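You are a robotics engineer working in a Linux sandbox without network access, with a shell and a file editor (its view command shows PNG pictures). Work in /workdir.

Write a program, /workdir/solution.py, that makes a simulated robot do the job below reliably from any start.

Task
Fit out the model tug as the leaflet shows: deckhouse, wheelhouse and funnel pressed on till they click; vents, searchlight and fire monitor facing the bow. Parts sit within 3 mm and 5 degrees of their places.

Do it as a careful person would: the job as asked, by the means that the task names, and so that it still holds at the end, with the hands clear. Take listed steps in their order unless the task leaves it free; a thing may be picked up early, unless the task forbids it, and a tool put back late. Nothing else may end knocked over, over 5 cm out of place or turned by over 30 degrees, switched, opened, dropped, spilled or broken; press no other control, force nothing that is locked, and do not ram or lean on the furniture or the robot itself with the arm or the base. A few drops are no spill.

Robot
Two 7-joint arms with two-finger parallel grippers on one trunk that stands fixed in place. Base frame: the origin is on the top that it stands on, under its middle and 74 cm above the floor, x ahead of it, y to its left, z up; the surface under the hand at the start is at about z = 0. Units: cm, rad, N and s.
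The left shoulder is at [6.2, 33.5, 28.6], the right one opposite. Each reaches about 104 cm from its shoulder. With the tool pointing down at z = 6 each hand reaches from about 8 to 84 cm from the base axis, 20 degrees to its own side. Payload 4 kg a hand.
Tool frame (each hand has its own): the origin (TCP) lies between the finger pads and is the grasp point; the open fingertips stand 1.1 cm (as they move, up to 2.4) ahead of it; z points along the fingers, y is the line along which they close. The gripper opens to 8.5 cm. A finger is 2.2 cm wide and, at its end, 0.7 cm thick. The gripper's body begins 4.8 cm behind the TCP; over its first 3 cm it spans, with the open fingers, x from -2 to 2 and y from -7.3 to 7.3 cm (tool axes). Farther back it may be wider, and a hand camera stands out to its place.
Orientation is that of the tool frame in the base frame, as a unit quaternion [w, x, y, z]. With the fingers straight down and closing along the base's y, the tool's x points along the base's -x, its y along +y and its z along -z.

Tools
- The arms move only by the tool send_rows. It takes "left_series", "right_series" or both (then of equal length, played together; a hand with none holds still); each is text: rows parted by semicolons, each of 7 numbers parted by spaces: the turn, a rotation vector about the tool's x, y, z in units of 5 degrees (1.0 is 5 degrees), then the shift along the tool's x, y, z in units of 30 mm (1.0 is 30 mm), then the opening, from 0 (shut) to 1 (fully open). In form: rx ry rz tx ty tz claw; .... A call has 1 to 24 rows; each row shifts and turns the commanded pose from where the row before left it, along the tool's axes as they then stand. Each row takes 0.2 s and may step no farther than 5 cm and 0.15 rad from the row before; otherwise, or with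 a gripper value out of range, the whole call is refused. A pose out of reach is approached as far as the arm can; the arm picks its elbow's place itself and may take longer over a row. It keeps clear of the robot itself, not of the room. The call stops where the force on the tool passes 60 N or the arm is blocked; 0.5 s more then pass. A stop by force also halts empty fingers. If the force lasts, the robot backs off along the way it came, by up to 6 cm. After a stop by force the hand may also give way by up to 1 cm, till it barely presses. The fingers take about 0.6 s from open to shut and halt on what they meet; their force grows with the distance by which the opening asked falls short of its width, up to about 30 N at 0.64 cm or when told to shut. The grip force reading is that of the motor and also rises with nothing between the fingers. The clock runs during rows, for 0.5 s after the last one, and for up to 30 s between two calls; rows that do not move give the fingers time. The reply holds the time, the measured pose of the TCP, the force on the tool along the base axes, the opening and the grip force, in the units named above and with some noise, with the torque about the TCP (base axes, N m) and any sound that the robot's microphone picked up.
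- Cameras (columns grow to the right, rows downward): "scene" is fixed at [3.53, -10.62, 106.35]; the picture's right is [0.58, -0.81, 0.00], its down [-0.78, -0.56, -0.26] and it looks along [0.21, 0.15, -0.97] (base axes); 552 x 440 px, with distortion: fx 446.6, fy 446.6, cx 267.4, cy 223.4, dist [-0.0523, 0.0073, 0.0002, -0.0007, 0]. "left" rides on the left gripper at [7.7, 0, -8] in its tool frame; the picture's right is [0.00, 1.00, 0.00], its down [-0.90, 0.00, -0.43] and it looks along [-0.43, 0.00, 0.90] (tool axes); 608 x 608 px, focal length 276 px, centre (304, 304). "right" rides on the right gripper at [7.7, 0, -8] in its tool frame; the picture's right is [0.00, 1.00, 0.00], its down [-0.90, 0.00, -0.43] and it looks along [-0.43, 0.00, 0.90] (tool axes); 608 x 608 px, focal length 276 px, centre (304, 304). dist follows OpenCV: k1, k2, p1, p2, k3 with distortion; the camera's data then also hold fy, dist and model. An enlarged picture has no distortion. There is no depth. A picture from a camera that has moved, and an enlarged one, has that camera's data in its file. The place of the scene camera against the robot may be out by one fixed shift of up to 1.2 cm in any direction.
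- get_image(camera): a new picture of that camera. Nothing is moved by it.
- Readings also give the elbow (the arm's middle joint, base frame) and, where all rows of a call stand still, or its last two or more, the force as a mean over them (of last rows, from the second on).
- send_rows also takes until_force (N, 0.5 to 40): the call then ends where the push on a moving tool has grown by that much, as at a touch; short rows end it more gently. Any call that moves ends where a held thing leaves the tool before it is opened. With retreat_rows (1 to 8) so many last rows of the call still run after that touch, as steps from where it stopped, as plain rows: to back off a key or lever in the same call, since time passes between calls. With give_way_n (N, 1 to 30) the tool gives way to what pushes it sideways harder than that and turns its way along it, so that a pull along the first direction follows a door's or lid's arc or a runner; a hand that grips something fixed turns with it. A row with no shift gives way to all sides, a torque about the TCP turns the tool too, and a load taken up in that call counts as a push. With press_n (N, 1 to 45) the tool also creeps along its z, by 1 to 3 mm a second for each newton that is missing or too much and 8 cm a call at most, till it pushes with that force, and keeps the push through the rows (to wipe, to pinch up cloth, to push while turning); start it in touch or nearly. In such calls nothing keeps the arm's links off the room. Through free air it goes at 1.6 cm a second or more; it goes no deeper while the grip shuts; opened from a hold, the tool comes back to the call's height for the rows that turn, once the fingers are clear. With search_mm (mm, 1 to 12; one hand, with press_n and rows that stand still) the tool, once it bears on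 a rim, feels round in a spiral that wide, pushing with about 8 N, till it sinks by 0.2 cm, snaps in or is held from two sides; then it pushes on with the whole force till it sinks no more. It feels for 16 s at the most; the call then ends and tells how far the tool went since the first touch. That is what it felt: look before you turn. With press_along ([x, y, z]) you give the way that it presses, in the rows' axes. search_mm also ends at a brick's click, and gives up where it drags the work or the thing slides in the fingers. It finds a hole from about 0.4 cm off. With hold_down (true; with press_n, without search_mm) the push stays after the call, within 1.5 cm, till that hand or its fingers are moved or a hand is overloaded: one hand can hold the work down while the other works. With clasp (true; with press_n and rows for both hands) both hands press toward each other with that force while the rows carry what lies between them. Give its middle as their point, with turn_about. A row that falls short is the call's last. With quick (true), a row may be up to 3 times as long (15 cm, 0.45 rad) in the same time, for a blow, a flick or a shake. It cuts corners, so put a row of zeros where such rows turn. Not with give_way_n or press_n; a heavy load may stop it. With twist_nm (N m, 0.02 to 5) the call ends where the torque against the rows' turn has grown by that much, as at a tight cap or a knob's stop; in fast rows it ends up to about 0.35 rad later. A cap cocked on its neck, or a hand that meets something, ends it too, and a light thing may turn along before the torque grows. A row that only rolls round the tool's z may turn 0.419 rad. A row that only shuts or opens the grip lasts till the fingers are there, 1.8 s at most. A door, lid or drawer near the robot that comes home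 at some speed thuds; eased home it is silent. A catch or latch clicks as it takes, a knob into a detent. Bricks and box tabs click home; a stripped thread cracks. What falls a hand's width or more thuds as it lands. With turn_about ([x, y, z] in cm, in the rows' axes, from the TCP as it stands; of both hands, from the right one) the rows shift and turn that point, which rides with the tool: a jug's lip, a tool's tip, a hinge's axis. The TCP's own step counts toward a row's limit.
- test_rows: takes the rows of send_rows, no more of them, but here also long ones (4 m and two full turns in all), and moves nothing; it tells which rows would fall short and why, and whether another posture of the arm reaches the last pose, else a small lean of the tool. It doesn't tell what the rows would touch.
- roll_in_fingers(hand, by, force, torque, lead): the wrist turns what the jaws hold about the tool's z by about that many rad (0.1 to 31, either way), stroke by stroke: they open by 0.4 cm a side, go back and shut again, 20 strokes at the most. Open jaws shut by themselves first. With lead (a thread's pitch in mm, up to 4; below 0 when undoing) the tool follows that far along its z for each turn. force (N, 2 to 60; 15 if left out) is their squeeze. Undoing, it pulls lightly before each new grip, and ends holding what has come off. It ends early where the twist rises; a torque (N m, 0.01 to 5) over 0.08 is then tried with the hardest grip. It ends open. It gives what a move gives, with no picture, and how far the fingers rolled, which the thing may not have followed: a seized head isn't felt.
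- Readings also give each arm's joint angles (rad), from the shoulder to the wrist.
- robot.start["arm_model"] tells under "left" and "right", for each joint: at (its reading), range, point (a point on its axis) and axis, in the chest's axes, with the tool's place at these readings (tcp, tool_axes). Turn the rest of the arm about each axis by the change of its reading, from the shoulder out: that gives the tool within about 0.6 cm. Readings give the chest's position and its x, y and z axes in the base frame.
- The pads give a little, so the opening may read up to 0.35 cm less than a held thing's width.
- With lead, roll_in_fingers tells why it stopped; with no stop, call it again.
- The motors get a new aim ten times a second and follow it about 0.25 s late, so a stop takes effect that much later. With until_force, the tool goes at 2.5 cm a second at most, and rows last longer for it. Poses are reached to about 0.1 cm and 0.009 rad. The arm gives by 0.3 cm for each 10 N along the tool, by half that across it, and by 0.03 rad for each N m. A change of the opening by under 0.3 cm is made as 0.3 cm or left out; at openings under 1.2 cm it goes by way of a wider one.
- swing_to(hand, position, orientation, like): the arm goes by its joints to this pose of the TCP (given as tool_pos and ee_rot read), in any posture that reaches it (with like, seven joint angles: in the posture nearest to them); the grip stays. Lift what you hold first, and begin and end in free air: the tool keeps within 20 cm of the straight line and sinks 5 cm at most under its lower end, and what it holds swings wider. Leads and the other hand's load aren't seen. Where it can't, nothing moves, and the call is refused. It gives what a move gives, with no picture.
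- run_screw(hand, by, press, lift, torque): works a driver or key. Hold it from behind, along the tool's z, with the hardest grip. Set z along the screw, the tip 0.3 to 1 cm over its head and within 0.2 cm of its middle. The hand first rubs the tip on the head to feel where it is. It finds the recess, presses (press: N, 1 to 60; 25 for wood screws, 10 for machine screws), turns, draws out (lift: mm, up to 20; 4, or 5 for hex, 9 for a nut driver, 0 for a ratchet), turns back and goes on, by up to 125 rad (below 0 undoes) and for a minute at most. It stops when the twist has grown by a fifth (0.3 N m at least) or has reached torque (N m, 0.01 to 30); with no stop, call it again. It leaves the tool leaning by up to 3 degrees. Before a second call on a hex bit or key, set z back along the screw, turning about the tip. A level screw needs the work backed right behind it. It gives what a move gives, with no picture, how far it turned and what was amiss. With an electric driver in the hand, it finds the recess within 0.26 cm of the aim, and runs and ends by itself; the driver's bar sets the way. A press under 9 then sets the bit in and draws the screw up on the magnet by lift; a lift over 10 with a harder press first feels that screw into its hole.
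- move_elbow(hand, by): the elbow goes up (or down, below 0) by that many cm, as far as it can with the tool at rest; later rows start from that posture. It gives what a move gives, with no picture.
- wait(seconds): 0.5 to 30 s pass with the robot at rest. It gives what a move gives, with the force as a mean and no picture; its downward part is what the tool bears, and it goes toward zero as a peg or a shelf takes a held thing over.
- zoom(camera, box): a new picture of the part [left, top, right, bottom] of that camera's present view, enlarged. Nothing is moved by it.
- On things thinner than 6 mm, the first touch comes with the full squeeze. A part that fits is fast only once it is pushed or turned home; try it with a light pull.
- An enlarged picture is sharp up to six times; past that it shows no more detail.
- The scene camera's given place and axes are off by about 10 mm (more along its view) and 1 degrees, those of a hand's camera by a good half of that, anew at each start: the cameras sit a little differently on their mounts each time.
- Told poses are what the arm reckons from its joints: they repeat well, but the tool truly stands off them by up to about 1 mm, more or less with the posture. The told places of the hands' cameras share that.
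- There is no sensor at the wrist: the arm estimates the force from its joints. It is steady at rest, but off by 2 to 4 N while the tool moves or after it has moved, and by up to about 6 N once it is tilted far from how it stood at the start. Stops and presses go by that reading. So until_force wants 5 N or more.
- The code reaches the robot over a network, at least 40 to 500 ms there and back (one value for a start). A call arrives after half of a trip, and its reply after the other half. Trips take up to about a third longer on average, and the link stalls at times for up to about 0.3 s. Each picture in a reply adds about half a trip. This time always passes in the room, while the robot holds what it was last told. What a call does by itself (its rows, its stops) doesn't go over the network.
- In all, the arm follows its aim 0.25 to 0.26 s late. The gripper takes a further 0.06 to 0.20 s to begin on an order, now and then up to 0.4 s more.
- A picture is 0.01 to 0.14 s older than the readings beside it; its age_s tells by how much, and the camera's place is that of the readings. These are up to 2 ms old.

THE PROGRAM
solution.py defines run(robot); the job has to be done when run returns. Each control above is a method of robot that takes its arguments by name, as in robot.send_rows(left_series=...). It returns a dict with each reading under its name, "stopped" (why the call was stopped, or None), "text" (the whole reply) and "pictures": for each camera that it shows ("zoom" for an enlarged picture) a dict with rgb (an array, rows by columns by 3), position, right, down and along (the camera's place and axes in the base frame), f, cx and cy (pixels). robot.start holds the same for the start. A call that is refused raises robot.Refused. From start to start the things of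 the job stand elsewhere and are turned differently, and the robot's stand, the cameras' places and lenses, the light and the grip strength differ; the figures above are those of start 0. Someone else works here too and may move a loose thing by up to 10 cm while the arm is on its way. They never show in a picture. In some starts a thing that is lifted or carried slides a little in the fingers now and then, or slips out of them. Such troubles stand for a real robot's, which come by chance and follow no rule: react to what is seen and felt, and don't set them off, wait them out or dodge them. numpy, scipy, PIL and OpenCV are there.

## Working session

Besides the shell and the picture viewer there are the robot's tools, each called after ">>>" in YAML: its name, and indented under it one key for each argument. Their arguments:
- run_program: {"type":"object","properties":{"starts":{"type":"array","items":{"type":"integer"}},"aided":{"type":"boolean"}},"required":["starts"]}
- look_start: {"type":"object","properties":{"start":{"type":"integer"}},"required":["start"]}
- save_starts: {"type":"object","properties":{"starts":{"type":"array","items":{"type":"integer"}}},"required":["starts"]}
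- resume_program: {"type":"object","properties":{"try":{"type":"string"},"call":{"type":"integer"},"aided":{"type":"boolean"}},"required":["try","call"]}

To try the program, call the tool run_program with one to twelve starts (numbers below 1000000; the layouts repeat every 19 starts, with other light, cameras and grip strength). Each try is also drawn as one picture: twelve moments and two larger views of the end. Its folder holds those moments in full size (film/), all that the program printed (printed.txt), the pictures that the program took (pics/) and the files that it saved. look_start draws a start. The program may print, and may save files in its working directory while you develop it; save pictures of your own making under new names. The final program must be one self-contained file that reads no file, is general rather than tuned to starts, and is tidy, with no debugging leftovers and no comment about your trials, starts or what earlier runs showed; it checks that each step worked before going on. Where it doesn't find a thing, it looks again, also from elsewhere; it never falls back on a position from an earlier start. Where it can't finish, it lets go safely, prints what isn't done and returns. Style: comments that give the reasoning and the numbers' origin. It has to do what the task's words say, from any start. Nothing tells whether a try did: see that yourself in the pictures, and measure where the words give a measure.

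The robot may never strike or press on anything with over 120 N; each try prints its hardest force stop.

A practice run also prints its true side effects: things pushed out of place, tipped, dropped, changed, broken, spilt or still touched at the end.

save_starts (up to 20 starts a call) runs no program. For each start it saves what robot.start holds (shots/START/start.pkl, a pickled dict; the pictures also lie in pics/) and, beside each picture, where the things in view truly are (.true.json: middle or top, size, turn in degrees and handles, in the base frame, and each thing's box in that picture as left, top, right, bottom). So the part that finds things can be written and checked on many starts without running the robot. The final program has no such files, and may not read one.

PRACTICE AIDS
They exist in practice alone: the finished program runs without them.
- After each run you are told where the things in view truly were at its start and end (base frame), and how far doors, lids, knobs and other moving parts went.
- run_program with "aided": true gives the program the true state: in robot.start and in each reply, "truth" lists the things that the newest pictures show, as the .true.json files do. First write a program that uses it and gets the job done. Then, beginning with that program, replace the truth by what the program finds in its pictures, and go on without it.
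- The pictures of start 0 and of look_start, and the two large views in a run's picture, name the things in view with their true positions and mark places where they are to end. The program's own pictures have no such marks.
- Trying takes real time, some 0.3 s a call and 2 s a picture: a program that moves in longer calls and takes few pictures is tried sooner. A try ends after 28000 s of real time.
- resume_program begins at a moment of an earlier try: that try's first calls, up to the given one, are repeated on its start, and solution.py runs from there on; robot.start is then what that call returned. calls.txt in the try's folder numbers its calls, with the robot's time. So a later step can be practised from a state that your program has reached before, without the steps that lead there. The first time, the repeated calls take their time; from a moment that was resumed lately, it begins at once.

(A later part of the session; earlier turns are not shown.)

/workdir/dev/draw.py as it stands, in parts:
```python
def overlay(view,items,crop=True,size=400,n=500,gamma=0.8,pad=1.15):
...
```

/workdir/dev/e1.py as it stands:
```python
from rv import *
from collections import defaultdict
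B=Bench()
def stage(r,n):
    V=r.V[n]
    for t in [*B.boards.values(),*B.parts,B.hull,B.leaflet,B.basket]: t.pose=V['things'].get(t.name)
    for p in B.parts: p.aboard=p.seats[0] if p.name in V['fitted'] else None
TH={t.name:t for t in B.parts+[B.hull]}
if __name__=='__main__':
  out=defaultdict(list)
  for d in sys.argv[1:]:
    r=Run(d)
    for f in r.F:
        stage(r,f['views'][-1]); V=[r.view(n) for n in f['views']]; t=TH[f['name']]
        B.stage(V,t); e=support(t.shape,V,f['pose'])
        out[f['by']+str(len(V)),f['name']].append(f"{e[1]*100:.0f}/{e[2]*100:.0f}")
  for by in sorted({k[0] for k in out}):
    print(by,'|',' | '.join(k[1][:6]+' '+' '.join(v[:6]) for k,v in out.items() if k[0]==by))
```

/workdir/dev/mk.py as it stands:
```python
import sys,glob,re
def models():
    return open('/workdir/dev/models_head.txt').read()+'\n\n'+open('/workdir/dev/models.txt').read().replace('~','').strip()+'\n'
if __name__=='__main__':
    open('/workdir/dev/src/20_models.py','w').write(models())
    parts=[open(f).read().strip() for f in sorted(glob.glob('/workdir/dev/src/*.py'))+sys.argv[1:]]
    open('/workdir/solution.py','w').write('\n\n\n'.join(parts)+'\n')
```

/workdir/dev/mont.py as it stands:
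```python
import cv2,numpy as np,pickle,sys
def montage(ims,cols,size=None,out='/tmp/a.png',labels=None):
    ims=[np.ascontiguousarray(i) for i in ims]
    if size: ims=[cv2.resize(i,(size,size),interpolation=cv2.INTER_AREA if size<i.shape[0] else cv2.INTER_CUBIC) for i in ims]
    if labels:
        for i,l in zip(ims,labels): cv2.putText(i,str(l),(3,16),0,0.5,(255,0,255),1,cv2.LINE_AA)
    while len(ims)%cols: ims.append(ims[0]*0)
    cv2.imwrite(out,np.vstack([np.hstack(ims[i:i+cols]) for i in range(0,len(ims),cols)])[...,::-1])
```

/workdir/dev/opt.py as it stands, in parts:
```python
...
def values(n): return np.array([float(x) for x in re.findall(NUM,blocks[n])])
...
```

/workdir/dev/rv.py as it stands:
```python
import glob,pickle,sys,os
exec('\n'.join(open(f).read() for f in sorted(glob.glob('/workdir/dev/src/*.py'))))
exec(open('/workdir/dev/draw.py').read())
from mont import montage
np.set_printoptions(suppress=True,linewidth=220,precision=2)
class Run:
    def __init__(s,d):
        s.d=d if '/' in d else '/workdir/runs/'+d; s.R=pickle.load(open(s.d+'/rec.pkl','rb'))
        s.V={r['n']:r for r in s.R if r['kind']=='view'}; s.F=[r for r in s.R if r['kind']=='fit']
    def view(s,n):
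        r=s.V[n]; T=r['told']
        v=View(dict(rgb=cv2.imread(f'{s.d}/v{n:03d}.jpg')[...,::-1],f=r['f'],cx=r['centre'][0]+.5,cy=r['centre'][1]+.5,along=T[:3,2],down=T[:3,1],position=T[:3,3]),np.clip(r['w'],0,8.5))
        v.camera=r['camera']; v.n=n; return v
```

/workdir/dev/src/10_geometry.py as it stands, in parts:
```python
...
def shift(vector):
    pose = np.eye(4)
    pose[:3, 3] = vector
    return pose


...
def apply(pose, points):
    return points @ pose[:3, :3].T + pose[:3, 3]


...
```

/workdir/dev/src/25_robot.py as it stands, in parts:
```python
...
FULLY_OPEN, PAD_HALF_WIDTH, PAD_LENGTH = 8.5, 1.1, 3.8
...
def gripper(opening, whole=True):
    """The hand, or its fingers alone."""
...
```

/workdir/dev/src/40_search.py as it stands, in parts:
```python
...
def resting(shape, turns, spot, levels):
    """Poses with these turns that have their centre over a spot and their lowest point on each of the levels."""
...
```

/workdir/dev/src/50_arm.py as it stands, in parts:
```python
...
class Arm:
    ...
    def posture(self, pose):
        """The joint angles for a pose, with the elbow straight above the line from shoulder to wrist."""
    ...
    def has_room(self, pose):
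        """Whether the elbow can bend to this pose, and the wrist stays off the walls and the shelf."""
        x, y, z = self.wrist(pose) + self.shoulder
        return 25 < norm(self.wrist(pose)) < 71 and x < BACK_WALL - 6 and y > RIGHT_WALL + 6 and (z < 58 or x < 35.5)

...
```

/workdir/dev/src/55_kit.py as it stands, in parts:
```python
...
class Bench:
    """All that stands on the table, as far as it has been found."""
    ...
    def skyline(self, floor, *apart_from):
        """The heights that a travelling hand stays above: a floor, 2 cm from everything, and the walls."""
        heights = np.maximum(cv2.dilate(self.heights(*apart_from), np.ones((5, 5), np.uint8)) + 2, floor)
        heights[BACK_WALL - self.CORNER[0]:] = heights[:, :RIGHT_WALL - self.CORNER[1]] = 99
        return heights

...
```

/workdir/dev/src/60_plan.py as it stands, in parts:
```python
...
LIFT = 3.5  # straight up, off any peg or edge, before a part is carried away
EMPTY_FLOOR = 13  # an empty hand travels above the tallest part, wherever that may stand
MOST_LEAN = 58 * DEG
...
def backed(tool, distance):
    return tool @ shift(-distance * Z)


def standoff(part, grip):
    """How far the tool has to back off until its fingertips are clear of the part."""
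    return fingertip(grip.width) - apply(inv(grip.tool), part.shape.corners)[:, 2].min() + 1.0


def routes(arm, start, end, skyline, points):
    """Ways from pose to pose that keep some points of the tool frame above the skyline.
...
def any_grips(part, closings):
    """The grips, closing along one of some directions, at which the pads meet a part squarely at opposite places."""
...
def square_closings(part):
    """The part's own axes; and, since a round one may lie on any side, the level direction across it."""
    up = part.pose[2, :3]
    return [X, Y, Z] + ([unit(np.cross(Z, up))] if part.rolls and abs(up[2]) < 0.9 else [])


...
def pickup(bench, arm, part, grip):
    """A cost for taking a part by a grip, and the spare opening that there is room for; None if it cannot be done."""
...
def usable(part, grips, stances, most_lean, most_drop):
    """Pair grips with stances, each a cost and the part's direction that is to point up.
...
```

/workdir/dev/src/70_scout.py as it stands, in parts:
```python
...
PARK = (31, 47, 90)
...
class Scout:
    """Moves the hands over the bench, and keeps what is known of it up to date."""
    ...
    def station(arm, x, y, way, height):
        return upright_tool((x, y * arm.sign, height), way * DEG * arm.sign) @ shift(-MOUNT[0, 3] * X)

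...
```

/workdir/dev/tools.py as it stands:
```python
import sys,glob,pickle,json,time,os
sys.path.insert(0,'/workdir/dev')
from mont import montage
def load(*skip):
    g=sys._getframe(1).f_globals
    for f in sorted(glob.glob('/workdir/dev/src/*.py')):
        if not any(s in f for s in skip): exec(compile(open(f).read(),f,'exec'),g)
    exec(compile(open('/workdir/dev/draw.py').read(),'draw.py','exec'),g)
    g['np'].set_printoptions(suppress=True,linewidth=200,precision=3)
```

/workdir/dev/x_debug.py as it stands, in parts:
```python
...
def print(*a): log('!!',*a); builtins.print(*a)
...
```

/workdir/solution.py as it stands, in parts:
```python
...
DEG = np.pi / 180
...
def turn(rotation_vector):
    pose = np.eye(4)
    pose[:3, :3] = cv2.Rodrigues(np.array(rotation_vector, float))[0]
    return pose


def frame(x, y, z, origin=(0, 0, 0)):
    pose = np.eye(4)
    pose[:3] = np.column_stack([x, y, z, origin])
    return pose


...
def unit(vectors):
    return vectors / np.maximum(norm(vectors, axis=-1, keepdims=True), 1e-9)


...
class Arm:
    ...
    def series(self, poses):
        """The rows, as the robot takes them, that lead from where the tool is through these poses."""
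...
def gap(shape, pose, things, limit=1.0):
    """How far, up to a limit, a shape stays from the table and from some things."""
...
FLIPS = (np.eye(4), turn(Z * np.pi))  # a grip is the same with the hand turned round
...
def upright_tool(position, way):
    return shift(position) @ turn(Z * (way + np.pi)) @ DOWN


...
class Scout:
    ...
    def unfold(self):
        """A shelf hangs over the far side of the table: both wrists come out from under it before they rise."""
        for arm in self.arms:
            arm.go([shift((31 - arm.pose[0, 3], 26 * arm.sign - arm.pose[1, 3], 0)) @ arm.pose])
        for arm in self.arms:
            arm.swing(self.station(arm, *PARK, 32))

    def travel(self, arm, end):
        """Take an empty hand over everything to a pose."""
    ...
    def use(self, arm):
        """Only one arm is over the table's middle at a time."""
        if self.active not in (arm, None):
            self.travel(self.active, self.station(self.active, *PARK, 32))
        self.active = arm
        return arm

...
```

```bash
cd /workdir/dev; cat sv.py; cat opt2.py; cat opt.py; ls /workdir/shots | head -30; ls /workdir/runs; ./lg 014_start194 | grep -n -E "PLAN|funnel" | head -40
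```

```text
from tools import *
load()
def data(k): return pickle.load(open(f'/workdir/data/survey{k}.pkl','rb'))
def tr(D,n): return [t for t in D['truth'] if n in t['name']]
def tpose(t): return shift([*t['centre'][:2],0])@turn(Z*t['yaw']*DEG)
def views(D,side,tags,E=np.eye(4)):
    out=[]
    px=np.vstack([s['rgb'][::8,::8].reshape(-1,3) for s in D['S'] if s['side']==side and s['tag']=='survey']).astype('f4'); m=px.mean(1); ok=(m>np.median(m))&(np.ptp(px,axis=1)<.22*m)
    white=np.median(px[ok]/m[ok,None],0)
    for s in D['S']:
        if s['side']==side and s['tag'] in tags:
            v=View(dict(s,rgb=s['rgb']/white),s['w']); v.camera=v.told@E; out.append(v)
    return out
N=dict(deckhouse='white deckhouse',windlass='windlass',winch='winch',lifeboat='lifeboat',flagstaff='flagstaff',vent='vent',funnel='funnel',wheelhouse='brown wheel',roof='roof',monitor='monitor',searchlight='searchlight',mast='mast')
s,l=hull(); H=Shape(s,l,.15); s,l=leaflet(); LF=Shape(s,l,.6); s,l=basket(); BK=Shape(s,l,.6); TR=trunk()
BD={'left':Shape(board([(0,.2),(6.2,.2),(6.6,-6.3)]),spacing=.3),'right':Shape(board([(-6.2,0),(0,0),(6.2,0)]),spacing=.3)}
from opt import *
FN={'port vent':'vent','starboard vent':'vent','fire monitor':'monitor'}
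def groups_of(n,runs,most=5):
    G=[]
    for d in runs:
        r=Run(d); last=None; seen=set()
        for f in r.F:
            if FN.get(f['name'],f['name'])!=n: continue
            if f['by']=='find_part': last=f
            if f['by']=='pick' and f['ev'][1]>.6 and f['name'] not in seen and f['pose'][2,2]>.9999:
                seen.add(f['name']); G.append([f['pose'],[r.view(i) for i in last['views']+f['views']]])
    return G[:most]
if __name__=='__main__':
    ims=[]
    for n in sys.argv[2:]:
        G=groups_of(n,sorted(glob.glob('/workdir/runs/'+sys.argv[1])),8); v=optimise(n,G); print(len(G),values(n),'\n ',v); pickle.dump(v,open(f'/tmp/{n}.pkl','wb'))
from rv import *
import re
from scipy.spatial import cKDTree
txt=open('models.txt').read()
blocks={re.match(r'def (\w+)',b).group(1):b for b in re.split(r'\n\n\n',txt.strip())}
exec(blocks['peg'].replace('~',''))
NUM=r'~(-?[\d.]+)'
def values(n): return np.array([float(x) for x in re.findall(NUM,blocks[n])])
def subst(n,vals,fmt='{:.6f}'):
    it=iter(vals); return re.sub(NUM,lambda m:fmt.format(next(it)),blocks[n])
class Light(Shape):
    def _skin_samples(s,h): return np.array([[0,0,0,0,0,1.]])
def build(n,vals=None,cls=Shape,spacing=0.1):
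    g=dict(globals()); exec(subst(n,values(n) if vals is None else vals),g); r=g[n]()
    return cls(*r,spacing=spacing) if isinstance(r,tuple) else cls(r,spacing=spacing)
def posefit(sh,T,V,reaches=(.5,.3,.2,.1,.06),nuis=.02):
    def place(x): return [shift([*x[6+2*i:8+2*i],0])@inv(v.camera)@nudged(T,x,sh.centre) for i,v in enumerate(V)]
    x=fit([(sh,v) for v in V],place,([.5,.5,1e-4,1e-5,1e-5,.2] if T[2,2]>.9999 else [.5]*3+[.2]*3)+[nuis]*(2*len(V)),reaches,600)
    return nudged(T,x,sh.centre),place(x),x
def optimise(n,groups,rounds=3,reach=(.12,.08,.05),count=800):
    v0=values(n); vals=v0.copy()
    for rd in range(rounds):
        sh=build(n,vals,Light); obs=[]
        for gi,g in enumerate(groups):
            g[0],Ms,x=posefit(sh,g[0],g[1])
            for v,M in zip(g[1],Ms):
                m=EdgeMatch(sh,v,M,reach[rd],count)
                if m.length: obs.append((gi,m,M))
        def resid(s2):
            out=[]
            for gi,m,M in obs:
                eye=inv(M)[:3,3]; e=s2.edges; f=[((eye-e[:,:3])*e[:,k:k+3]).sum(1)>=0 for k in (6,9)]
                e=e[(f[0]!=f[1])|(f[0]&((e[:,6:9]*e[:,9:12]).sum(1)<np.cos(38*DEG)))]
                d,i=cKDTree(e[:,:3]).query(m.points,4); c=e[i]; w=m.points[:,None]-c[...,:3]
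                t=np.clip((w*c[...,3:6]).sum(2),-c[...,12]/2-.005,c[...,12]/2+.005); foot=c[...,:3]+t[...,None]*c[...,3:6]
                foot=foot[np.arange(len(foot)),norm(foot-m.points[:,None],axis=2).argmin(1)]
                out.append(((m.view.pixels(apply(M,foot))-m.origins)*m.normals).sum(1)/m.scale)
            return np.concatenate(out)
        h=0.002
        J=np.column_stack([resid(build(n,vals+h*e,Light))/h for e in np.eye(len(vals))]); J[np.abs(J)>2.5]=0
        N=len(J); Jp=np.zeros((N,6*len(groups)+3*len(obs))); r=[];w=[];k=0
        for oi,(gi,m,M) in enumerate(obs):
            L=len(m.points)
            for j in range(6): Jp[k:k+L,6*gi+j]=m.offsets(nudged(M,np.eye(6)[j]*1e-4))/1e-4/m.scale
            for j in range(3): Jp[k:k+L,6*len(groups)+3*oi+j]=m.offsets(shift(np.eye(3)[j]*1e-4)@M)/1e-4/m.scale
            g_,f_=m.pull(np.zeros(L),m.reach*.45); r.append(g_/m.scale); w.append(f_/(f_+.3)*min(1,m.scale/60)); k+=L
        r=np.concatenate(r); w=np.concatenate(w)/0.03**2
        A=np.hstack([J,Jp]); sp=np.r_[[.04]*len(vals),np.concatenate([[1,1,1e-4,1e-5,1e-5,1] if g[0][2,2]>.9999 else [1]*6 for g in groups]),[.02]*3*len(obs)]
        d=np.linalg.solve(A.T@(A*w[:,None])+np.diag(sp**-2.),A.T@(w*r)-np.r_[(vals-v0)/.04**2,np.zeros(Jp.shape[1])])
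        vals=vals+d[:len(vals)]
        print(n,rd,'rms',np.sqrt((w*r*r).sum()/w.sum()).round(4),'maxchange',np.abs(vals-v0).max().round(3),flush=True)
    return vals
def save(n,vals):
    t=open('models.txt').read(); new=subst(n,np.round(vals,2),'~{:g}'); open('models.txt','w').write(t.replace(blocks[n],new)); blocks[n]=new
def show(n,groups,size=380):
    sh=build(n); ims=[]
    for g in groups:
        g[0],Ms,x=posefit(sh,g[0],g[1]); print(n,g[0][:3,3],Rotation.from_matrix(g[0][:3,:3]).as_euler('xyz',degrees=True),'nuis',np.abs(x[6:]).max().round(3))
        ims+=[overlay(v,[(sh,v.camera@M)],size=size,n=500) for v,M in zip(g[1],Ms)]
    return ims
0
1
10
1000
11
12
13
14
15
16
17
18
19
2
20
3
38
4
5
6
7
8
9
002_start0
003_start7
005_start11
005_start15
006_start0
006_start5
007_start0
008_start190
008_start191
008_start192
008_start193
008_start194
008_start195
008_start196
008_start197
008_start198
008_start199
008_start200
008_start201
009_start202
009_start203
009_start204
009_start205
009_start206
009_start207
009_start208
010_start13
010_start9
011_start13
011_start9
012_start9
014_start190
014_start194
014_start197
15: found funnel v[7, 8, 9, 10] 6:54/87/100 low -0.18 c=[15.4 26.85 1.25] t88 y-106 TRUE d=[0.2 0 0.1] t90 y74
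22:PLAN deckhouse left 1s at 257s #121 final=True w=4.80 y=[0 1. 0.] tip=[0 0 0.8] lean 0->0 spare 1.5 take=[39.67 37.2 3.88] leave=[28.73 3.24 9.12]
41:PLAN windlass right 2s at 343s #174 final=True w=1.96 y=[-1. 0 0] tip=[0 0.04 0.4] lean 8->8 spare 1.5 take=[25.9 -24.45 3.67] leave=[24.36 -5.39 8.97]
61:PLAN winch left 6s at 444s #229 final=False w=2.60 y=[0 1. 0.] tip=[0.24 0 2.55] lean 24->24 spare 0.9 take=[22.51 38.72 5.6] leave=[38.72 30. 5.58]
71:PLAN winch left 10s at 489s #258 final=False w=3.32 y=[0 1. 0.] tip=[0.96 0 1.91] lean 16->16 spare 0.5 take=[22.17 38.65 5.03] leave=[37.67 30. 5.01]
80:PLAN winch left 2s at 527s #286 final=True w=3.58 y=[0 1. 0.] tip=[0 0 0.4] lean 0->0 spare 1.5 take=[37.98 30. 3.58] leave=[32.76 10.54 8.88]
98:PLAN lifeboat left 6s at 593s #330 final=True w=2.02 y=[1. 0 0.] tip=[0 0 0.9] lean 6->0 spare 1.5 take=[29.01 34.49 4.24] leave=[34.36 13.52 9.49]
119:PLAN flagstaff left 2s at 648s #375 final=True w=1.08 y=[0 -1. 0] tip=[-0.12 0 0.88] lean 24->24 spare 1.5 take=[23.64 24.51 3.97] leave=[35.22 15.07 9.27]
137:PLAN port vent left 2s at 707s #422 final=True w=1.31 y=[1. 0 0.] tip=[0.06 0 1.4] lean 0->0 spare 1.5 take=[32.16 22.37 4.7] leave=[32.35 6.83 12.4]
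155:PLAN starboard vent left 4s at 769s #472 final=False w=1.48 y=[0 1. 0.] tip=[0.39 0 1.62] lean 24->24 spare 1.5 take=[18.58 38.46 3.81] leave=[34.64 26. 4.69]
164:PLAN starboard vent left 1s at 809s #509 final=True w=1.31 y=[1. 0 0.] tip=[0.06 0 1.4] lean 0->0 spare 1.5 take=[33.95 25.92 4.7] leave=[29.84 8.18 12.4]
180: found funnel v[103, 105] 10:68/85/100 low -0.08 c=[15.52 26.79 1.3] t90 y-106 TRUE d=[0.1 0 0] t90 y74
181:PLAN aside funnel left 51s at 917s #608 None
182:PLAN funnel left 52s at 917s #608 None
183:PLAN aside funnel right 54s at 977s #671 None
184:PLAN funnel right 57s at 977s #671 None
187:PLAN aside mast right 6s at 997s #688 final=False w=4.22 y=[0 -1. 0.] tip=[0.41 0 4.33] lean 0->0 spare 1.5 take=[38.32 -17.08 7.43] leave=[36.36 -10.79 6.53]
195: found funnel v[114, 116] 11:71/85/100 low -0.08 c=[15.53 26.78 1.31] t89 y-106 TRUE d=[0.1 0 0] t90 y74
196:PLAN aside funnel left 57s at 1106s #773 None
197:PLAN funnel left 59s at 1106s #773 None
198:PLAN aside funnel right 57s at 1171s #836 None
199:PLAN funnel right 59s at 1171s #836 None
202:PLAN aside mast right 6s at 1198s #853 final=False w=4.22 y=[0 -1. 0] tip=[0.41 0 4.33] lean 0->0 spare 1.5 take=[36.51 -10.82 6.53] leave=[36.36 -10.79 6.53]
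210: found funnel v[125, 127] 10:69/85/100 low -0.16 c=[15.5 26.81 1.24] t89 y-107 TRUE d=[0.1 0 0.1] t90 y74
211:PLAN aside funnel left 73s at 1336s #941 None
212:PLAN funnel left 74s at 1336s #941 None
213:PLAN aside funnel right 64s at 1409s #1004 None
214:PLAN funnel right 66s at 1409s #1004 None
217:PLAN aside mast right 7s at 1438s #1021 final=False w=4.22 y=[0 -1. 0] tip=[0.41 0 6.31] lean 0->0 spare 1.5 take=[36.45 -10.79 8.52] leave=[36.36 -10.79 8.52]
224: found funnel v[136, 138] 10:68/85/100 low -0.16 c=[15.49 26.81 1.24] t89 y73 TRUE d=[0.1 0 0.1] t90 y74
225:PLAN aside funnel left 67s at 1568s #1089 None
226:PLAN funnel left 68s at 1568s #1089 None
227:PLAN aside funnel right 65s at 1642s #1152 None
228:PLAN funnel right 67s at 1642s #1152 None
231:PLAN aside mast right 7s at 1672s #1169 final=False w=4.22 y=[0 1. 0.] tip=[-0.41 0 6.31] lean 0->0 spare 1.5 take=[36.38 -10.74 8.52] leave=[36.36 -10.79 8.52]
238: found funnel v[147, 149] 10:70/84/100 low -0.13 c=[15.49 26.81 1.28] t89 y73 TRUE d=[0.1 0 0.] t90 y74
239:PLAN aside funnel left 57s at 1786s #1232 None
240:PLAN funnel left 58s at 1786s #1232 None
241:PLAN aside funnel right 58s at 1853s #1295 None
242:PLAN funnel right 60s at 1853s #1295 None
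```

```bash
cd /workdir; ls shots/4/pics; python3 - <<'E'
import json,glob
for f in sorted(glob.glob('/workdir/shots/4/pics/*scene*.true.json')):
    for t in json.load(open(f)) if isinstance(json.load(open(f)),list) else json.load(open(f))['things']:
        print({k:v for k,v in t.items() if k not in('box',)})
E
```

```text
000_left.json
000_left.png
000_left.true.json
000_right.json
000_right.png
000_right.true.json
000_scene.json
000_scene.png
000_scene.true.json
{'name': 'tug hull on its plinth', 'centre': [29.0, 3.7, 3.8], 'size': [30.0, 10.0, 7.6], 'yaw': -119.0, 'tilt': 0, 'foot_top_z': [0.0, 7.6]}
{'name': 'wheelhouse roof', 'centre': [35.0, -22.7, 1.8], 'size': [4.4, 4.4, 1.8], 'yaw': -92.0, 'tilt': 0, 'foot_top_z': [0.9, 2.7]}
{'name': 'brass searchlight', 'centre': [19.6, -23.9, 2.1], 'size': [1.3, 1.2, 2.4], 'yaw': 11.0, 'tilt': 0, 'foot_top_z': [0.9, 3.3]}
{'name': 'red fire monitor', 'centre': [27.9, -30.5, 2.2], 'size': [2.2, 1.1, 2.5], 'yaw': -141.0, 'tilt': 0, 'foot_top_z': [0.9, 3.4]}
{'name': 'yellow mast', 'centre': [38.2, -17.4, 5.9], 'size': [1.3, 4.2, 10.0], 'yaw': -95.0, 'tilt': 0, 'foot_top_z': [0.9, 10.9]}
{'name': 'cowl vent', 'centre': [32.1, 22.4, 2.5], 'size': [1.3, 1.5, 3.2], 'yaw': 9.0, 'tilt': 0, 'foot_top_z': [0.9, 4.1]}
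{'name': 'cowl vent', 'centre': [17.9, 38.6, 1.6], 'size': [1.3, 1.5, 3.2], 'yaw': 176.0, 'tilt': 0, 'foot_top_z': [0.0, 3.2]}
{'name': 'green anchor windlass', 'centre': [25.6, -24.3, 1.9], 'size': [2.0, 3.0, 2.0], 'yaw': -101.0, 'tilt': 0, 'foot_top_z': [0.9, 2.9]}
{'name': 'blue towing winch', 'centre': [21.8, 38.6, 2.3], 'size': [2.6, 3.6, 2.8], 'yaw': -166.0, 'tilt': 0, 'foot_top_z': [0.9, 3.7]}
{'name': 'orange lifeboat', 'centre': [28.8, 34.5, 2.0], 'size': [2.0, 5.0, 2.1], 'yaw': -173.0, 'tilt': 0, 'foot_top_z': [0.9, 3.0]}
{'name': 'flagstaff', 'centre': [23.6, 26.1, 3.6], 'size': [2.5, 1.1, 5.4], 'yaw': -90.0, 'tilt': 0, 'foot_top_z': [0.9, 6.3]}
{'name': 'white deckhouse', 'centre': [39.6, 37.2, 2.5], 'size': [12.0, 4.8, 3.2], 'yaw': -123.0, 'tilt': 0, 'foot_top_z': [0.9, 4.1]}
{'name': 'brown wheelhouse', 'centre': [26.4, -35.6, 2.4], 'size': [3.8, 3.8, 3.0], 'yaw': -101.0, 'tilt': 0, 'foot_top_z': [0.9, 3.9]}
{'name': 'yellow funnel', 'centre': [15.6, 26.9, 1.3], 'size': [2.8, 2.8, 4.6], 'yaw': 74.0, 'tilt': 90, 'foot_top_z': [-0.5, 3.1]}
{'name': 'tug leaflet', 'centre': [55.5, -1.0, 13.3], 'size': [42.0, 19.3, 26.5], 'yaw': -92.0, 'tilt': 0, 'foot_top_z': [0.0, 26.5]}
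{'name': 'wheelhouse board', 'centre': [30.3, -26.4, 0.8], 'size': [20.0, 22.0, 1.6], 'yaw': -90.0, 'tilt': 0, 'foot_top_z': [0.0, 1.6]}
```

```bash
cd /workdir/dev; cat draw.py t3.py; cat > q1.py <<'E'
from rv import *
r=Run('014_start194')
for n in (103,104,105,106):
    print(n,r.V[n]['by'],r.V[n]['pose'][:3,3])
T=r.V[106]['things']
for k,v in T.items(): print(k,v[:3,3],v[:3,0],v[:3,2])
f=[f for f in r.F if f['name']=='funnel'][1]; print(f['pose'])
b=Bench()
sh={t.name:t.shape for t in [*b.boards.values(),*b.parts,b.hull,b.trunk]}
v=r.view(104); v2=r.view(106)
ims=[overlay(x,[(sh['funnel'],f['pose'])],size=700,pad=9) for x in (v,v2)]
cv2.imwrite('/tmp/a.png',np.hstack(ims)[...,::-1])
E
python3 q1.py
```

```text
def overlay(view,items,crop=True,size=400,n=500,gamma=0.8,pad=1.15):
    im=(255*(view.rgb/255)**gamma).astype('u1')
    if crop:
        s,T=items[0]; uv=view.project(apply(T,s.corners)); c=(uv.min(0)+uv.max(0))/2; h=(uv.max(0)-uv.min(0)).max()/2*pad+4
    else: c=np.array([303.5,303.5]); h=304
    k=-size/2/h; M=np.array([[k,0,size/2-k*c[0]],[0,k,size/2-k*c[1]]])
    im=cv2.warpAffine(im,M,(size,size),flags=cv2.INTER_CUBIC)
    for s,T in items:
        if not len(s.edges) or not n: continue
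        P=s.outline(apply(inv(T),view.camera[:3,3]),n)[0]; P=apply(T,P); P=P[view.shows(P,s)]
        for u in np.round(view.project(P)*k+M[:,2]).astype(int):
            if 0<=u[0]<size and 0<=u[1]<size: im[u[1],u[0]]=(0,255,255)
    return im
def rectify(view,T,u,v,o,ur,vr,size=470,step=0.5):
    sc=size/max(ur[1]-ur[0],vr[1]-vr[0])
    a=ur[0]+np.arange(size)/sc; b=vr[1]-np.arange(size)/sc
    P=np.array(o)+a[None,:,None]*np.array(u)+b[:,None,None]*np.array(v)
    im=cv2.remap(view.rgb,view.project(apply(T,P)).astype('f4'),None,cv2.INTER_CUBIC)
    im=(255*(im.clip(0,255)/255)**.7).astype('u1'); g=im.copy()
    for t in np.arange(np.ceil(ur[0]/step),a[-1]/step)*step: x=int(round((t-ur[0])*sc)); g[:,x:x+1]=(0,255,255)
    for t in np.arange(np.ceil(b[-1]/step),vr[1]/step)*step: y=int(round((vr[1]-t)*sc)); g[y:y+1]=(0,255,255)
    im=(im*.7+g*.3).astype('u1')
    for t in np.arange(np.ceil(ur[0]/step/2),a[-1]/step/2)*step*2: cv2.putText(im,f'{t:g}',(int((t-ur[0])*sc)+1,size-3),0,.4,(255,255,0),1,cv2.LINE_AA)
    for t in np.arange(np.ceil(b[-1]/step/2),vr[1]/step/2)*step*2: cv2.putText(im,f'{t:g}',(1,int((vr[1]-t)*sc)-1),0,.4,(255,255,0),1,cv2.LINE_AA)
    return im
from e1 import *
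ims=[];lab=[]
for a in sys.argv[1:]:
    d,ns=a.split(':'); r=Run(d)
    for n in map(int,ns.split(',')):
        f=[f for f in r.F if n in f['views'] and f['name']!='hull'][0]; t=TH[f['name']]; stage(r,n); v=r.view(n); B.stage([v],t)
        ims.append(overlay(v,[(t.shape,f['pose'])],size=380,n=int(os.environ.get("N",250)),pad=float(os.environ.get("PAD",1.3)))); lab.append(f'{n} {t.name}')
montage(ims,min(4,len(ims)),labels=lab)
103 overlook [20.12 14.33 22.04]
104 overlook [20.12 14.33 22.04]
105 overlook [28.86 27.72 21.97]
106 overlook [28.86 27.72 21.97]
left board [29.75 31.96 -0.  ] [ 0. -1. -0.] [-0. -0.  1.]
right board [ 30.18 -26.41  -0.  ] [-0.01 -1.    0.  ] [0. 0. 1.]
deckhouse [28.73  3.28  6.21] [-0.49 -0.87 -0.  ] [-0. -0.  1.]
windlass [24.01 -5.2   6.2 ] [0.49 0.87 0.  ] [-0. -0.  1.]
winch [32.76 10.53  6.21] [0.49 0.87 0.  ] [-0. -0.  1.]
lifeboat [34.42 13.5   6.21] [-0.49 -0.87 -0.  ] [-0. -0.  1.]
flagstaff [35.68 15.77  6.21] [-0.49 -0.87 -0.  ] [-0. -0.  1.]
port vent [32.33  6.88  8.61] [-0.49 -0.87 -0.  ] [-0. -0.  1.]
starboard vent [29.89  8.24  8.61] [-0.49 -0.87 -0.  ] [-0. -0.  1.]
funnel [17.64 26.23  1.36] [-0.27 -0.96  0.09] [-0.96  0.28  0.03]
wheelhouse [ 26.29 -35.57   0.9 ] [-0.19 -0.98  0.  ] [-0.  0.  1.]
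roof [ 34.94 -22.75   0.9 ] [-0.03 -1.   -0.  ] [ 0. -0.  1.]
fire monitor [ 28.25 -30.19   0.9 ] [-0.78 -0.63  0.  ] [0. 0. 1.]
searchlight [ 19.48 -23.9    0.9 ] [ 0.98  0.18 -0.  ] [ 0. -0.  1.]
mast [ 38.2  -17.48   0.9 ] [ 0.09  1.   -0.  ] [0. 0. 1.]
hull [28.92  3.63  0.01] [-0.49 -0.87 -0.  ] [-0. -0.  1.]
leaflet [55.37 -1.18 -0.  ] [-0.05 -1.    0.  ] [-0.  0.  1.]
basket [41.25 59.01 -0.  ] [ 1.   -0.01  0.  ] [-0. -0.  1.]
trunk [0. 0. 0.] [1. 0. 0.] [0. 0. 1.]
[[-0.27  0.04 -0.96 17.7 ]
 [-0.96  0.1   0.27 26.18]
 [ 0.11  0.99  0.01  1.29]
 [ 0.    0.    0.    1.  ]]
```

View /tmp/a.png

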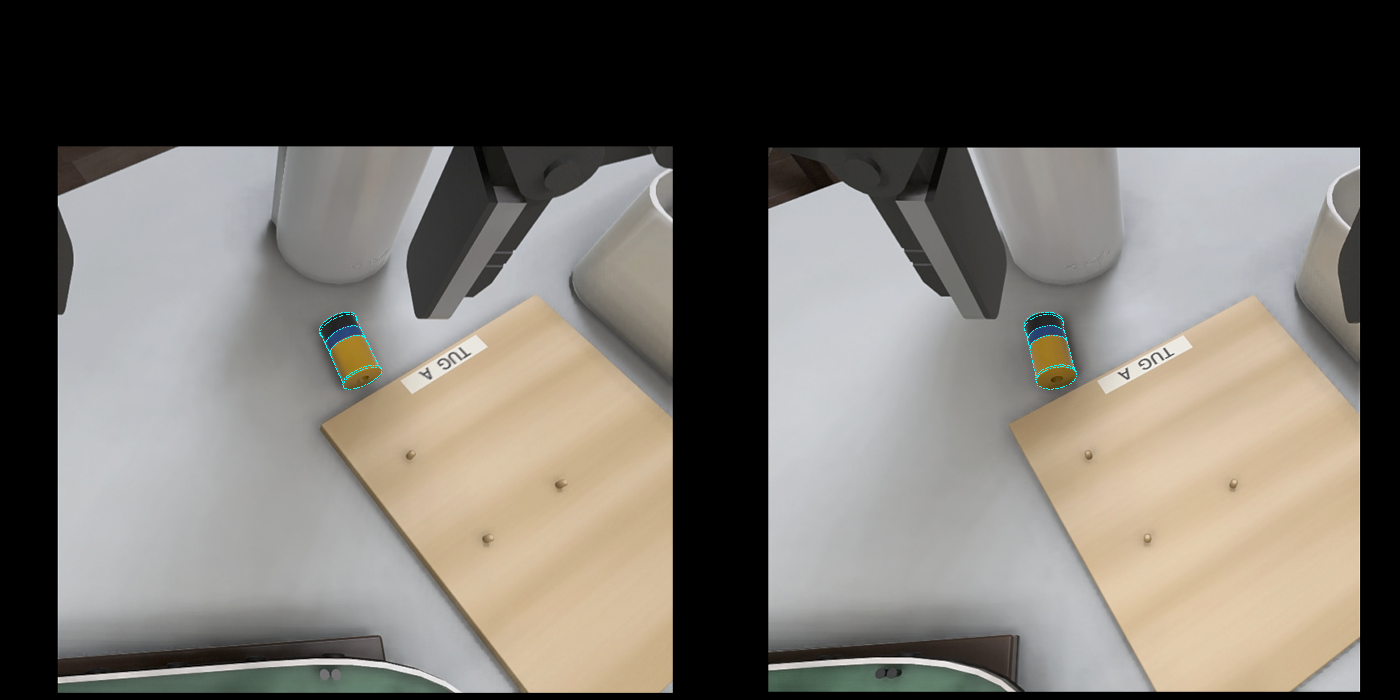

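```bash
cd /workdir/dev; cat e1.py; cat > q2.py <<'E'
from e1 import *
import time
class R: start=pickle.load(open('/workdir/shots/4/start.pkl','rb'))
Arm.reaches=lambda s,p:True
arms={s:Arm(R,s) for s in ('left','right')}
r=Run('014_start194'); stage(r,106)
f=[f for f in r.F if f['name']=='funnel'][1]; p=TH['funnel']; p.pose=resting(p.shape,f['pose'][None,:3,:3],apply(f['pose'],p.shape.centre),[0])[0]
arms['left'].pose=r.V[106]['pose']; arms['right'].pose=Scout.station(arms['right'],*PARK,32)
for s,arm in arms.items():
    print(s,arm.shoulder)
    rows=usable(p,any_grips(p,square_closings(p)),[(0,Z),(1,p.pose[2,:3])],MOST_LEAN,.5)
    seen={}
    for c,g,up,d in rows:
        tool=p.pose@g.tool; k=(tuple(tool[:3,2].round(2)),tuple(tool[:3,0].round(1)),round(up[2]))
        if k in seen: continue
        seen[k]=1
        hr=[arm.has_room(x) for x in (tool,backed(tool,standoff(p,g)),shift(LIFT*Z)@tool)]
        if not hr[0]: continue
        pk=pickup(B,arm,p,g)
        if pk: print(k,hr,pk,len(list(routes(arm,arm.pose,backed(tool,standoff(p,g)),B.skyline(EMPTY_FLOOR),gripper(FULLY_OPEN).cloud))),arm.posture(tool))
E
OMP_NUM_THREADS=1 python3 q2.py | sed 's/np.float64//g' | head -70
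```

```text
from rv import *
from collections import defaultdict
B=Bench()
def stage(r,n):
    V=r.V[n]
    for t in [*B.boards.values(),*B.parts,B.hull,B.leaflet,B.basket]: t.pose=V['things'].get(t.name)
    for p in B.parts: p.aboard=p.seats[0] if p.name in V['fitted'] else None
TH={t.name:t for t in B.parts+[B.hull]}
if __name__=='__main__':
  out=defaultdict(list)
  for d in sys.argv[1:]:
    r=Run(d)
    for f in r.F:
        stage(r,f['views'][-1]); V=[r.view(n) for n in f['views']]; t=TH[f['name']]
        B.stage(V,t); e=support(t.shape,V,f['pose'])
        out[f['by']+str(len(V)),f['name']].append(f"{e[1]*100:.0f}/{e[2]*100:.0f}")
  for by in sorted({k[0] for k in out}):
    print(by,'|',' | '.join(k[1][:6]+' '+' '.join(v[:6]) for k,v in out.items() if k[0]==by))
left [ 6.01 33.01 28.57]
(((-0.51), (0.14), (-0.85)), ((-0.8), (0.2), (0.5)), 0) [np.True_, np.True_, np.True_] ((0.2229491161556993), 1.5) 2 [ 0.39  0.71  0.    2.4  -0.12  0.59  3.13]
(((-0.51), (0.14), (-0.85)), ((0.8), (-0.2), (-0.5)), 0) [np.True_, np.True_, np.True_] ((0.22294911615569996), 1.5) 2 [ 0.39  0.71  0.    2.4  -0.12  0.59 -0.01]
(((-0.54), (0.05), (-0.84)), ((0.8), (-0.3), (-0.5)), 0) [np.True_, np.True_, np.True_] ((0.14683406678691258), 1.5) 2 [ 0.29  0.7   0.    2.42 -0.18  0.58  0.2 ]
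(((-0.54), (0.05), (-0.84)), ((-0.8), (0.3), (0.5)), 0) [np.True_, np.True_, np.True_] ((0.14683406678691258), 1.5) 2 [ 0.29  0.7   0.    2.42 -0.18  0.58 -2.94]
(((-0.62), (0.17), (-0.77)), ((-0.7), (0.2), (0.6)), 0) [np.True_, np.True_, np.True_] ((0.02358784136031125), 1.5) 2 [ 0.38  0.79  0.    2.3  -0.1   0.75  3.13]
(((-0.62), (0.17), (-0.77)), ((0.7), (-0.2), (-0.6)), 0) [np.True_, np.True_, np.True_] ((0.023587841360311446), 1.5) 2 [ 0.38  0.79  0.    2.3  -0.1   0.75 -0.01]
(((-0.64), (0.09), (-0.76)), ((0.7), (-0.3), (-0.6)), 0) [np.True_, np.True_, np.True_] ((0.1800671801068337), 1.5) 2 [ 0.29  0.8   0.    2.3  -0.14  0.75  0.16]
(((-0.64), (0.09), (-0.76)), ((-0.7), (0.3), (0.6)), 0) [np.True_, np.True_, np.True_] ((0.1800671801068337), 1.5) 2 [ 0.29  0.8   0.    2.3  -0.14  0.75 -2.98]
(((-0.72), (0.2), (-0.67)), ((-0.6), (0.2), (0.7)), 0) [np.True_, np.True_, np.True_] ((0.0), 1.5) 2 [ 0.37  0.89  0.    2.17 -0.09  0.92  3.13]
(((-0.74), (0.13), (-0.67)), ((-0.6), (0.3), (0.7)), 0) [np.True_, np.True_, np.True_] ((0.5895492747131432), 1.5) 2 [ 0.3   0.9   0.    2.19 -0.12  0.9  -3.  ]
(((-0.8), (0.22), (-0.56)), ((-0.5), (0.2), (0.8)), 0) [np.True_, np.True_, np.True_] ((0.10283032009416299), 1.5) 2 [ 0.36  1.    0.    2.07 -0.09  1.05  3.13]
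(((-0.82), (0.16), (-0.56)), ((-0.5), (0.2), (0.8)), 0) [np.True_, np.True_, np.True_] ((0.5016342919693968), 1.5) 2 [ 0.31  1.    0.    2.07 -0.11  1.05 -3.02]
right [  6.01 -32.99  28.57]
(((-0.13), (0.04), (-0.99)), ((1.0), (-0.3), (-0.1)), 0) [np.True_, np.True_, np.True_] ((0.04618164562318916), 1.5) 2 [ 1.34  0.97 -0.    1.23 -0.17  0.94 -1.51]
(((-0.16), (-0.07), (-0.98)), ((1.0), (-0.3), (-0.1)), 0) [np.True_, np.True_, np.True_] ((0.2505519094715496), 1.5) 2 [ 1.34  1.05 -0.    1.05 -0.16  1.15 -1.54]
(((-0.27), (0.07), (-0.96)), ((0.9), (-0.3), (-0.3)), 0) [np.True_, np.True_, np.True_] ((0.2080634069967941), 1.5) 2 [ 1.26  0.99 -0.    1.23 -0.34  0.96 -1.33]
(((-0.29), (-0.03), (-0.96)), ((0.9), (-0.3), (-0.3)), 0) [np.True_, np.True_, np.True_] ((0.032279212344117375), 1.5) 2 [ 1.26  1.06 -0.    1.05 -0.3   1.16 -1.41]
(((-0.39), (0.11), (-0.91)), ((-0.9), (0.2), (0.4)), 0) [np.True_, np.True_, np.True_] ((0.10006179401861348), 1.5) 2 [ 1.19  1.02 -0.    1.22 -0.5   1.01  1.97]
(((-0.39), (0.11), (-0.91)), ((0.9), (-0.2), (-0.4)), 0) [np.True_, np.True_, np.True_] ((0.10006179401861348), 1.5) 2 [ 1.19  1.02 -0.    1.22 -0.5   1.01 -1.17]
(((-0.42), (0.01), (-0.91)), ((0.9), (-0.3), (-0.4)), 0) [np.True_, np.True_, np.True_] ((0.47335382382356334), 1.5) 2 [ 1.2   1.09 -0.    1.05 -0.44  1.19 -1.29]
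(((-0.42), (0.01), (-0.91)), ((-0.9), (0.3), (0.4)), 0) [np.True_, np.True_, np.True_] ((0.47335382382356334), 1.5) 2 [ 1.2   1.09 -0.    1.05 -0.44  1.19  1.85]
(((-0.51), (0.14), (-0.85)), ((-0.8), (0.2), (0.5)), 0) [np.True_, np.True_, np.True_] ((0.2229491161556993), 1.5) 2 [ 1.13  1.06 -0.    1.2  -0.63  1.08  2.1 ]
(((-0.51), (0.14), (-0.85)), ((0.8), (-0.2), (-0.5)), 0) [np.True_, np.True_, np.True_] ((0.22294911615569996), 1.5) 2 [ 1.13  1.06 -0.    1.2  -0.63  1.08 -1.04]
(((-0.54), (0.05), (-0.84)), ((0.8), (-0.3), (-0.5)), 0) [np.True_, np.True_, np.True_] ((0.14683406678691258), 1.5) 2 [ 1.14  1.12 -0.    1.04 -0.57  1.24 -1.18]
(((-0.54), (0.05), (-0.84)), ((-0.8), (0.3), (0.5)), 0) [np.True_, np.True_, np.True_] ((0.14683406678691258), 1.5) 2 [ 1.14  1.12 -0.    1.04 -0.57  1.24  1.96]
(((-0.62), (0.17), (-0.77)), ((-0.7), (0.2), (0.6)), 0) [np.True_, np.True_, np.True_] ((0.02358784136031125), 1.5) 2 [ 1.07  1.11 -0.    1.16 -0.75  1.17  2.21]
(((-0.62), (0.17), (-0.77)), ((0.7), (-0.2), (-0.6)), 0) [np.True_, np.True_, np.True_] ((0.023587841360311446), 1.5) 2 [ 1.07  1.11 -0.    1.16 -0.75  1.17 -0.94]
(((-0.64), (0.09), (-0.76)), ((0.7), (-0.3), (-0.6)), 0) [np.True_, np.True_, np.True_] ((0.1800671801068337), 1.5) 2 [ 1.08  1.17 -0.    1.02 -0.68  1.3  -1.09]
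(((-0.64), (0.09), (-0.76)), ((-0.7), (0.3), (0.6)), 0) [np.True_, np.True_, np.True_] ((0.1800671801068337), 1.5) 2 [ 1.08  1.17 -0.    1.02 -0.68  1.3   2.05]
(((-0.72), (0.2), (-0.67)), ((-0.6), (0.2), (0.7)), 0) [np.True_, np.True_, np.True_] ((0.0), 1.5) 2 [ 1.02  1.18 -0.    1.11 -0.84  1.28  2.29]
(((-0.74), (0.13), (-0.67)), ((-0.6), (0.3), (0.7)), 0) [np.True_, np.True_, np.True_] ((0.5895492747131432), 1.5) 2 [ 1.03  1.24 -0.    0.98 -0.79  1.38  2.13]
(((-0.8), (0.22), (-0.56)), ((-0.5), (0.2), (0.8)), 0) [np.True_, np.True_, np.True_] ((0.10283032009416299), 1.5) 2 [ 0.98  1.27 -0.    1.05 -0.93  1.38  2.35]
(((-0.82), (0.16), (-0.56)), ((-0.5), (0.2), (0.8)), 0) [np.True_, np.True_, np.True_] ((0.5016342919693968), 1.5) 2 [ 0.99  1.31 -0.    0.93 -0.89  1.47  2.19]
```

```bash
cd /workdir/dev; cp /workdir/solution.py /tmp/sol014.py; cat > x_exp.py <<'E'
def run(robot):
    np.set_printoptions(suppress=True,linewidth=220,precision=2)
    L=open('log.txt','w')
    s=Scout(robot); s.unfold(); b=s.bench
    p=[p for p in b.parts if p.name=='funnel'][0]
    P=np.array([[-0.27,0.04,-0.96],[-0.96,0.1,0.27],[0.11,0.99,0.01]]); P=Rotation.from_matrix(P).as_matrix()
    p.pose=resting(p.shape,P[None],np.array([15.55,26.8,1.3]),[0])[0]
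    ax=unit(p.pose[:3,2]*[1,1,0]); c=p.centre
    for arm in s.arms[::-1]:
        arm.opening=4.1
        s.travel(s.use(arm),upright_tool((30,20*arm.sign,22),0))
        for name,closing in (('across',np.cross(Z,ax)),('along',ax)):
          for pitch in range(-72,73,12):
            for fi,flip in enumerate(FLIPS):
              for along in (0,-1.5):
                tool=frame(np.cross(closing,-Z),closing,-Z,c+along*ax)@turn(Y*pitch*DEG)@shift(-1.8*Z)@flip
                if tool[0,2]>0.2 or name=='along' and (along or abs(pitch)>30): continue
                way=[shift(15*Z)@backed(tool,6),backed(tool,6),tool]
                try: t=robot.test_rows(**arm.series(way))['text']
                except robot.Refused as e: t=str(e)
                print(arm.side,name,pitch,fi,along,tool[:3,3],'z',tool[:3,2],'x',tool[:3,0],'gap %.1f'%gap(gripper(4.1),tool,[b.trunk],9),t.replace('\n',' '),file=L,flush=True)
E
python3 mk.py x_exp.py
```

```text
(no output)
```

>>> run_program:
  starts: [194]
  aided: true

```text
start 194: the program ran to its end; ended at 57 s after 89 calls; force stops 0; side effects: none; picture: runs/015_start194/film.png
truly, at the start (base frame, cm): tug hull on its plinth middle [29.0, 3.7, 3.8], turned -119.0 degrees; wheelhouse roof middle [35.0, -22.7, 1.8], turned -92.0 degrees; brass searchlight middle [19.6, -23.9, 2.1], turned 11.0 degrees; red fire monitor middle [27.9, -30.5, 2.2], turned -141.0 degrees; yellow mast middle [38.2, -17.5, 5.9], turned -95.0 degrees; cowl vent middle [32.2, 22.4, 2.5], turned 9.0 degrees; cowl vent middle [17.9, 38.6, 1.6], turned 176.0 degrees; green anchor windlass middle [25.6, -24.4, 1.9], turned -101.0 degrees; blue towing winch middle [21.8, 38.6, 2.3], turned -166.0 degrees; orange lifeboat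 middle [28.8, 34.5, 2.0], turned -173.0 degrees; flagstaff middle [23.6, 26.1, 3.6], turned -90.0 degrees; white deckhouse middle [39.6, 37.2, 2.5], turned -123.0 degrees; brown wheelhouse middle [26.4, -35.6, 2.4], turned -101.0 degrees; yellow funnel middle [15.6, 26.9, 1.3], turned 74.0 degrees; tug leaflet middle [55.5, -1.0, 13.3], turned -92.0 degrees; deckhouse board middle [29.8, 32.0, 0.8], turned -90.0 degrees
truly, at the end (base frame, cm): tug hull on its plinth middle [29.0, 3.7, 3.8], turned -119.0 degrees; wheelhouse roof middle [35.0, -22.7, 1.8], turned -92.0 degrees; brass searchlight middle [19.6, -23.9, 2.1], turned 11.0 degrees; red fire monitor middle [27.9, -30.5, 2.2], turned -141.0 degrees; yellow mast middle [38.2, -17.5, 5.9], turned -95.0 degrees; cowl vent middle [32.2, 22.4, 2.5], turned 9.0 degrees; cowl vent middle [17.9, 38.6, 1.6], turned 176.0 degrees; green anchor windlass middle [25.6, -24.4, 1.9], turned -101.0 degrees; blue towing winch middle [21.8, 38.6, 2.3], turned -166.0 degrees; orange lifeboat middle [28.8, 34.5, 2.0], turned -173.0 degrees; flagstaff middle [23.6, 26.1, 3.6], turned -90.0 degrees; white deckhouse middle [39.6, 37.2, 2.5], turned -123.0 degrees; brown wheelhouse middle [26.4, -35.6, 2.4], turned -101.0 degrees; yellow funnel middle [15.6, 26.9, 1.3], turned 74.0 degrees; wheelhouse board middle [30.2, -26.4, 0.8], turned -90.0 degrees; deckhouse board middle [29.8, 32.0, 0.8], turned -90.0 degrees
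```

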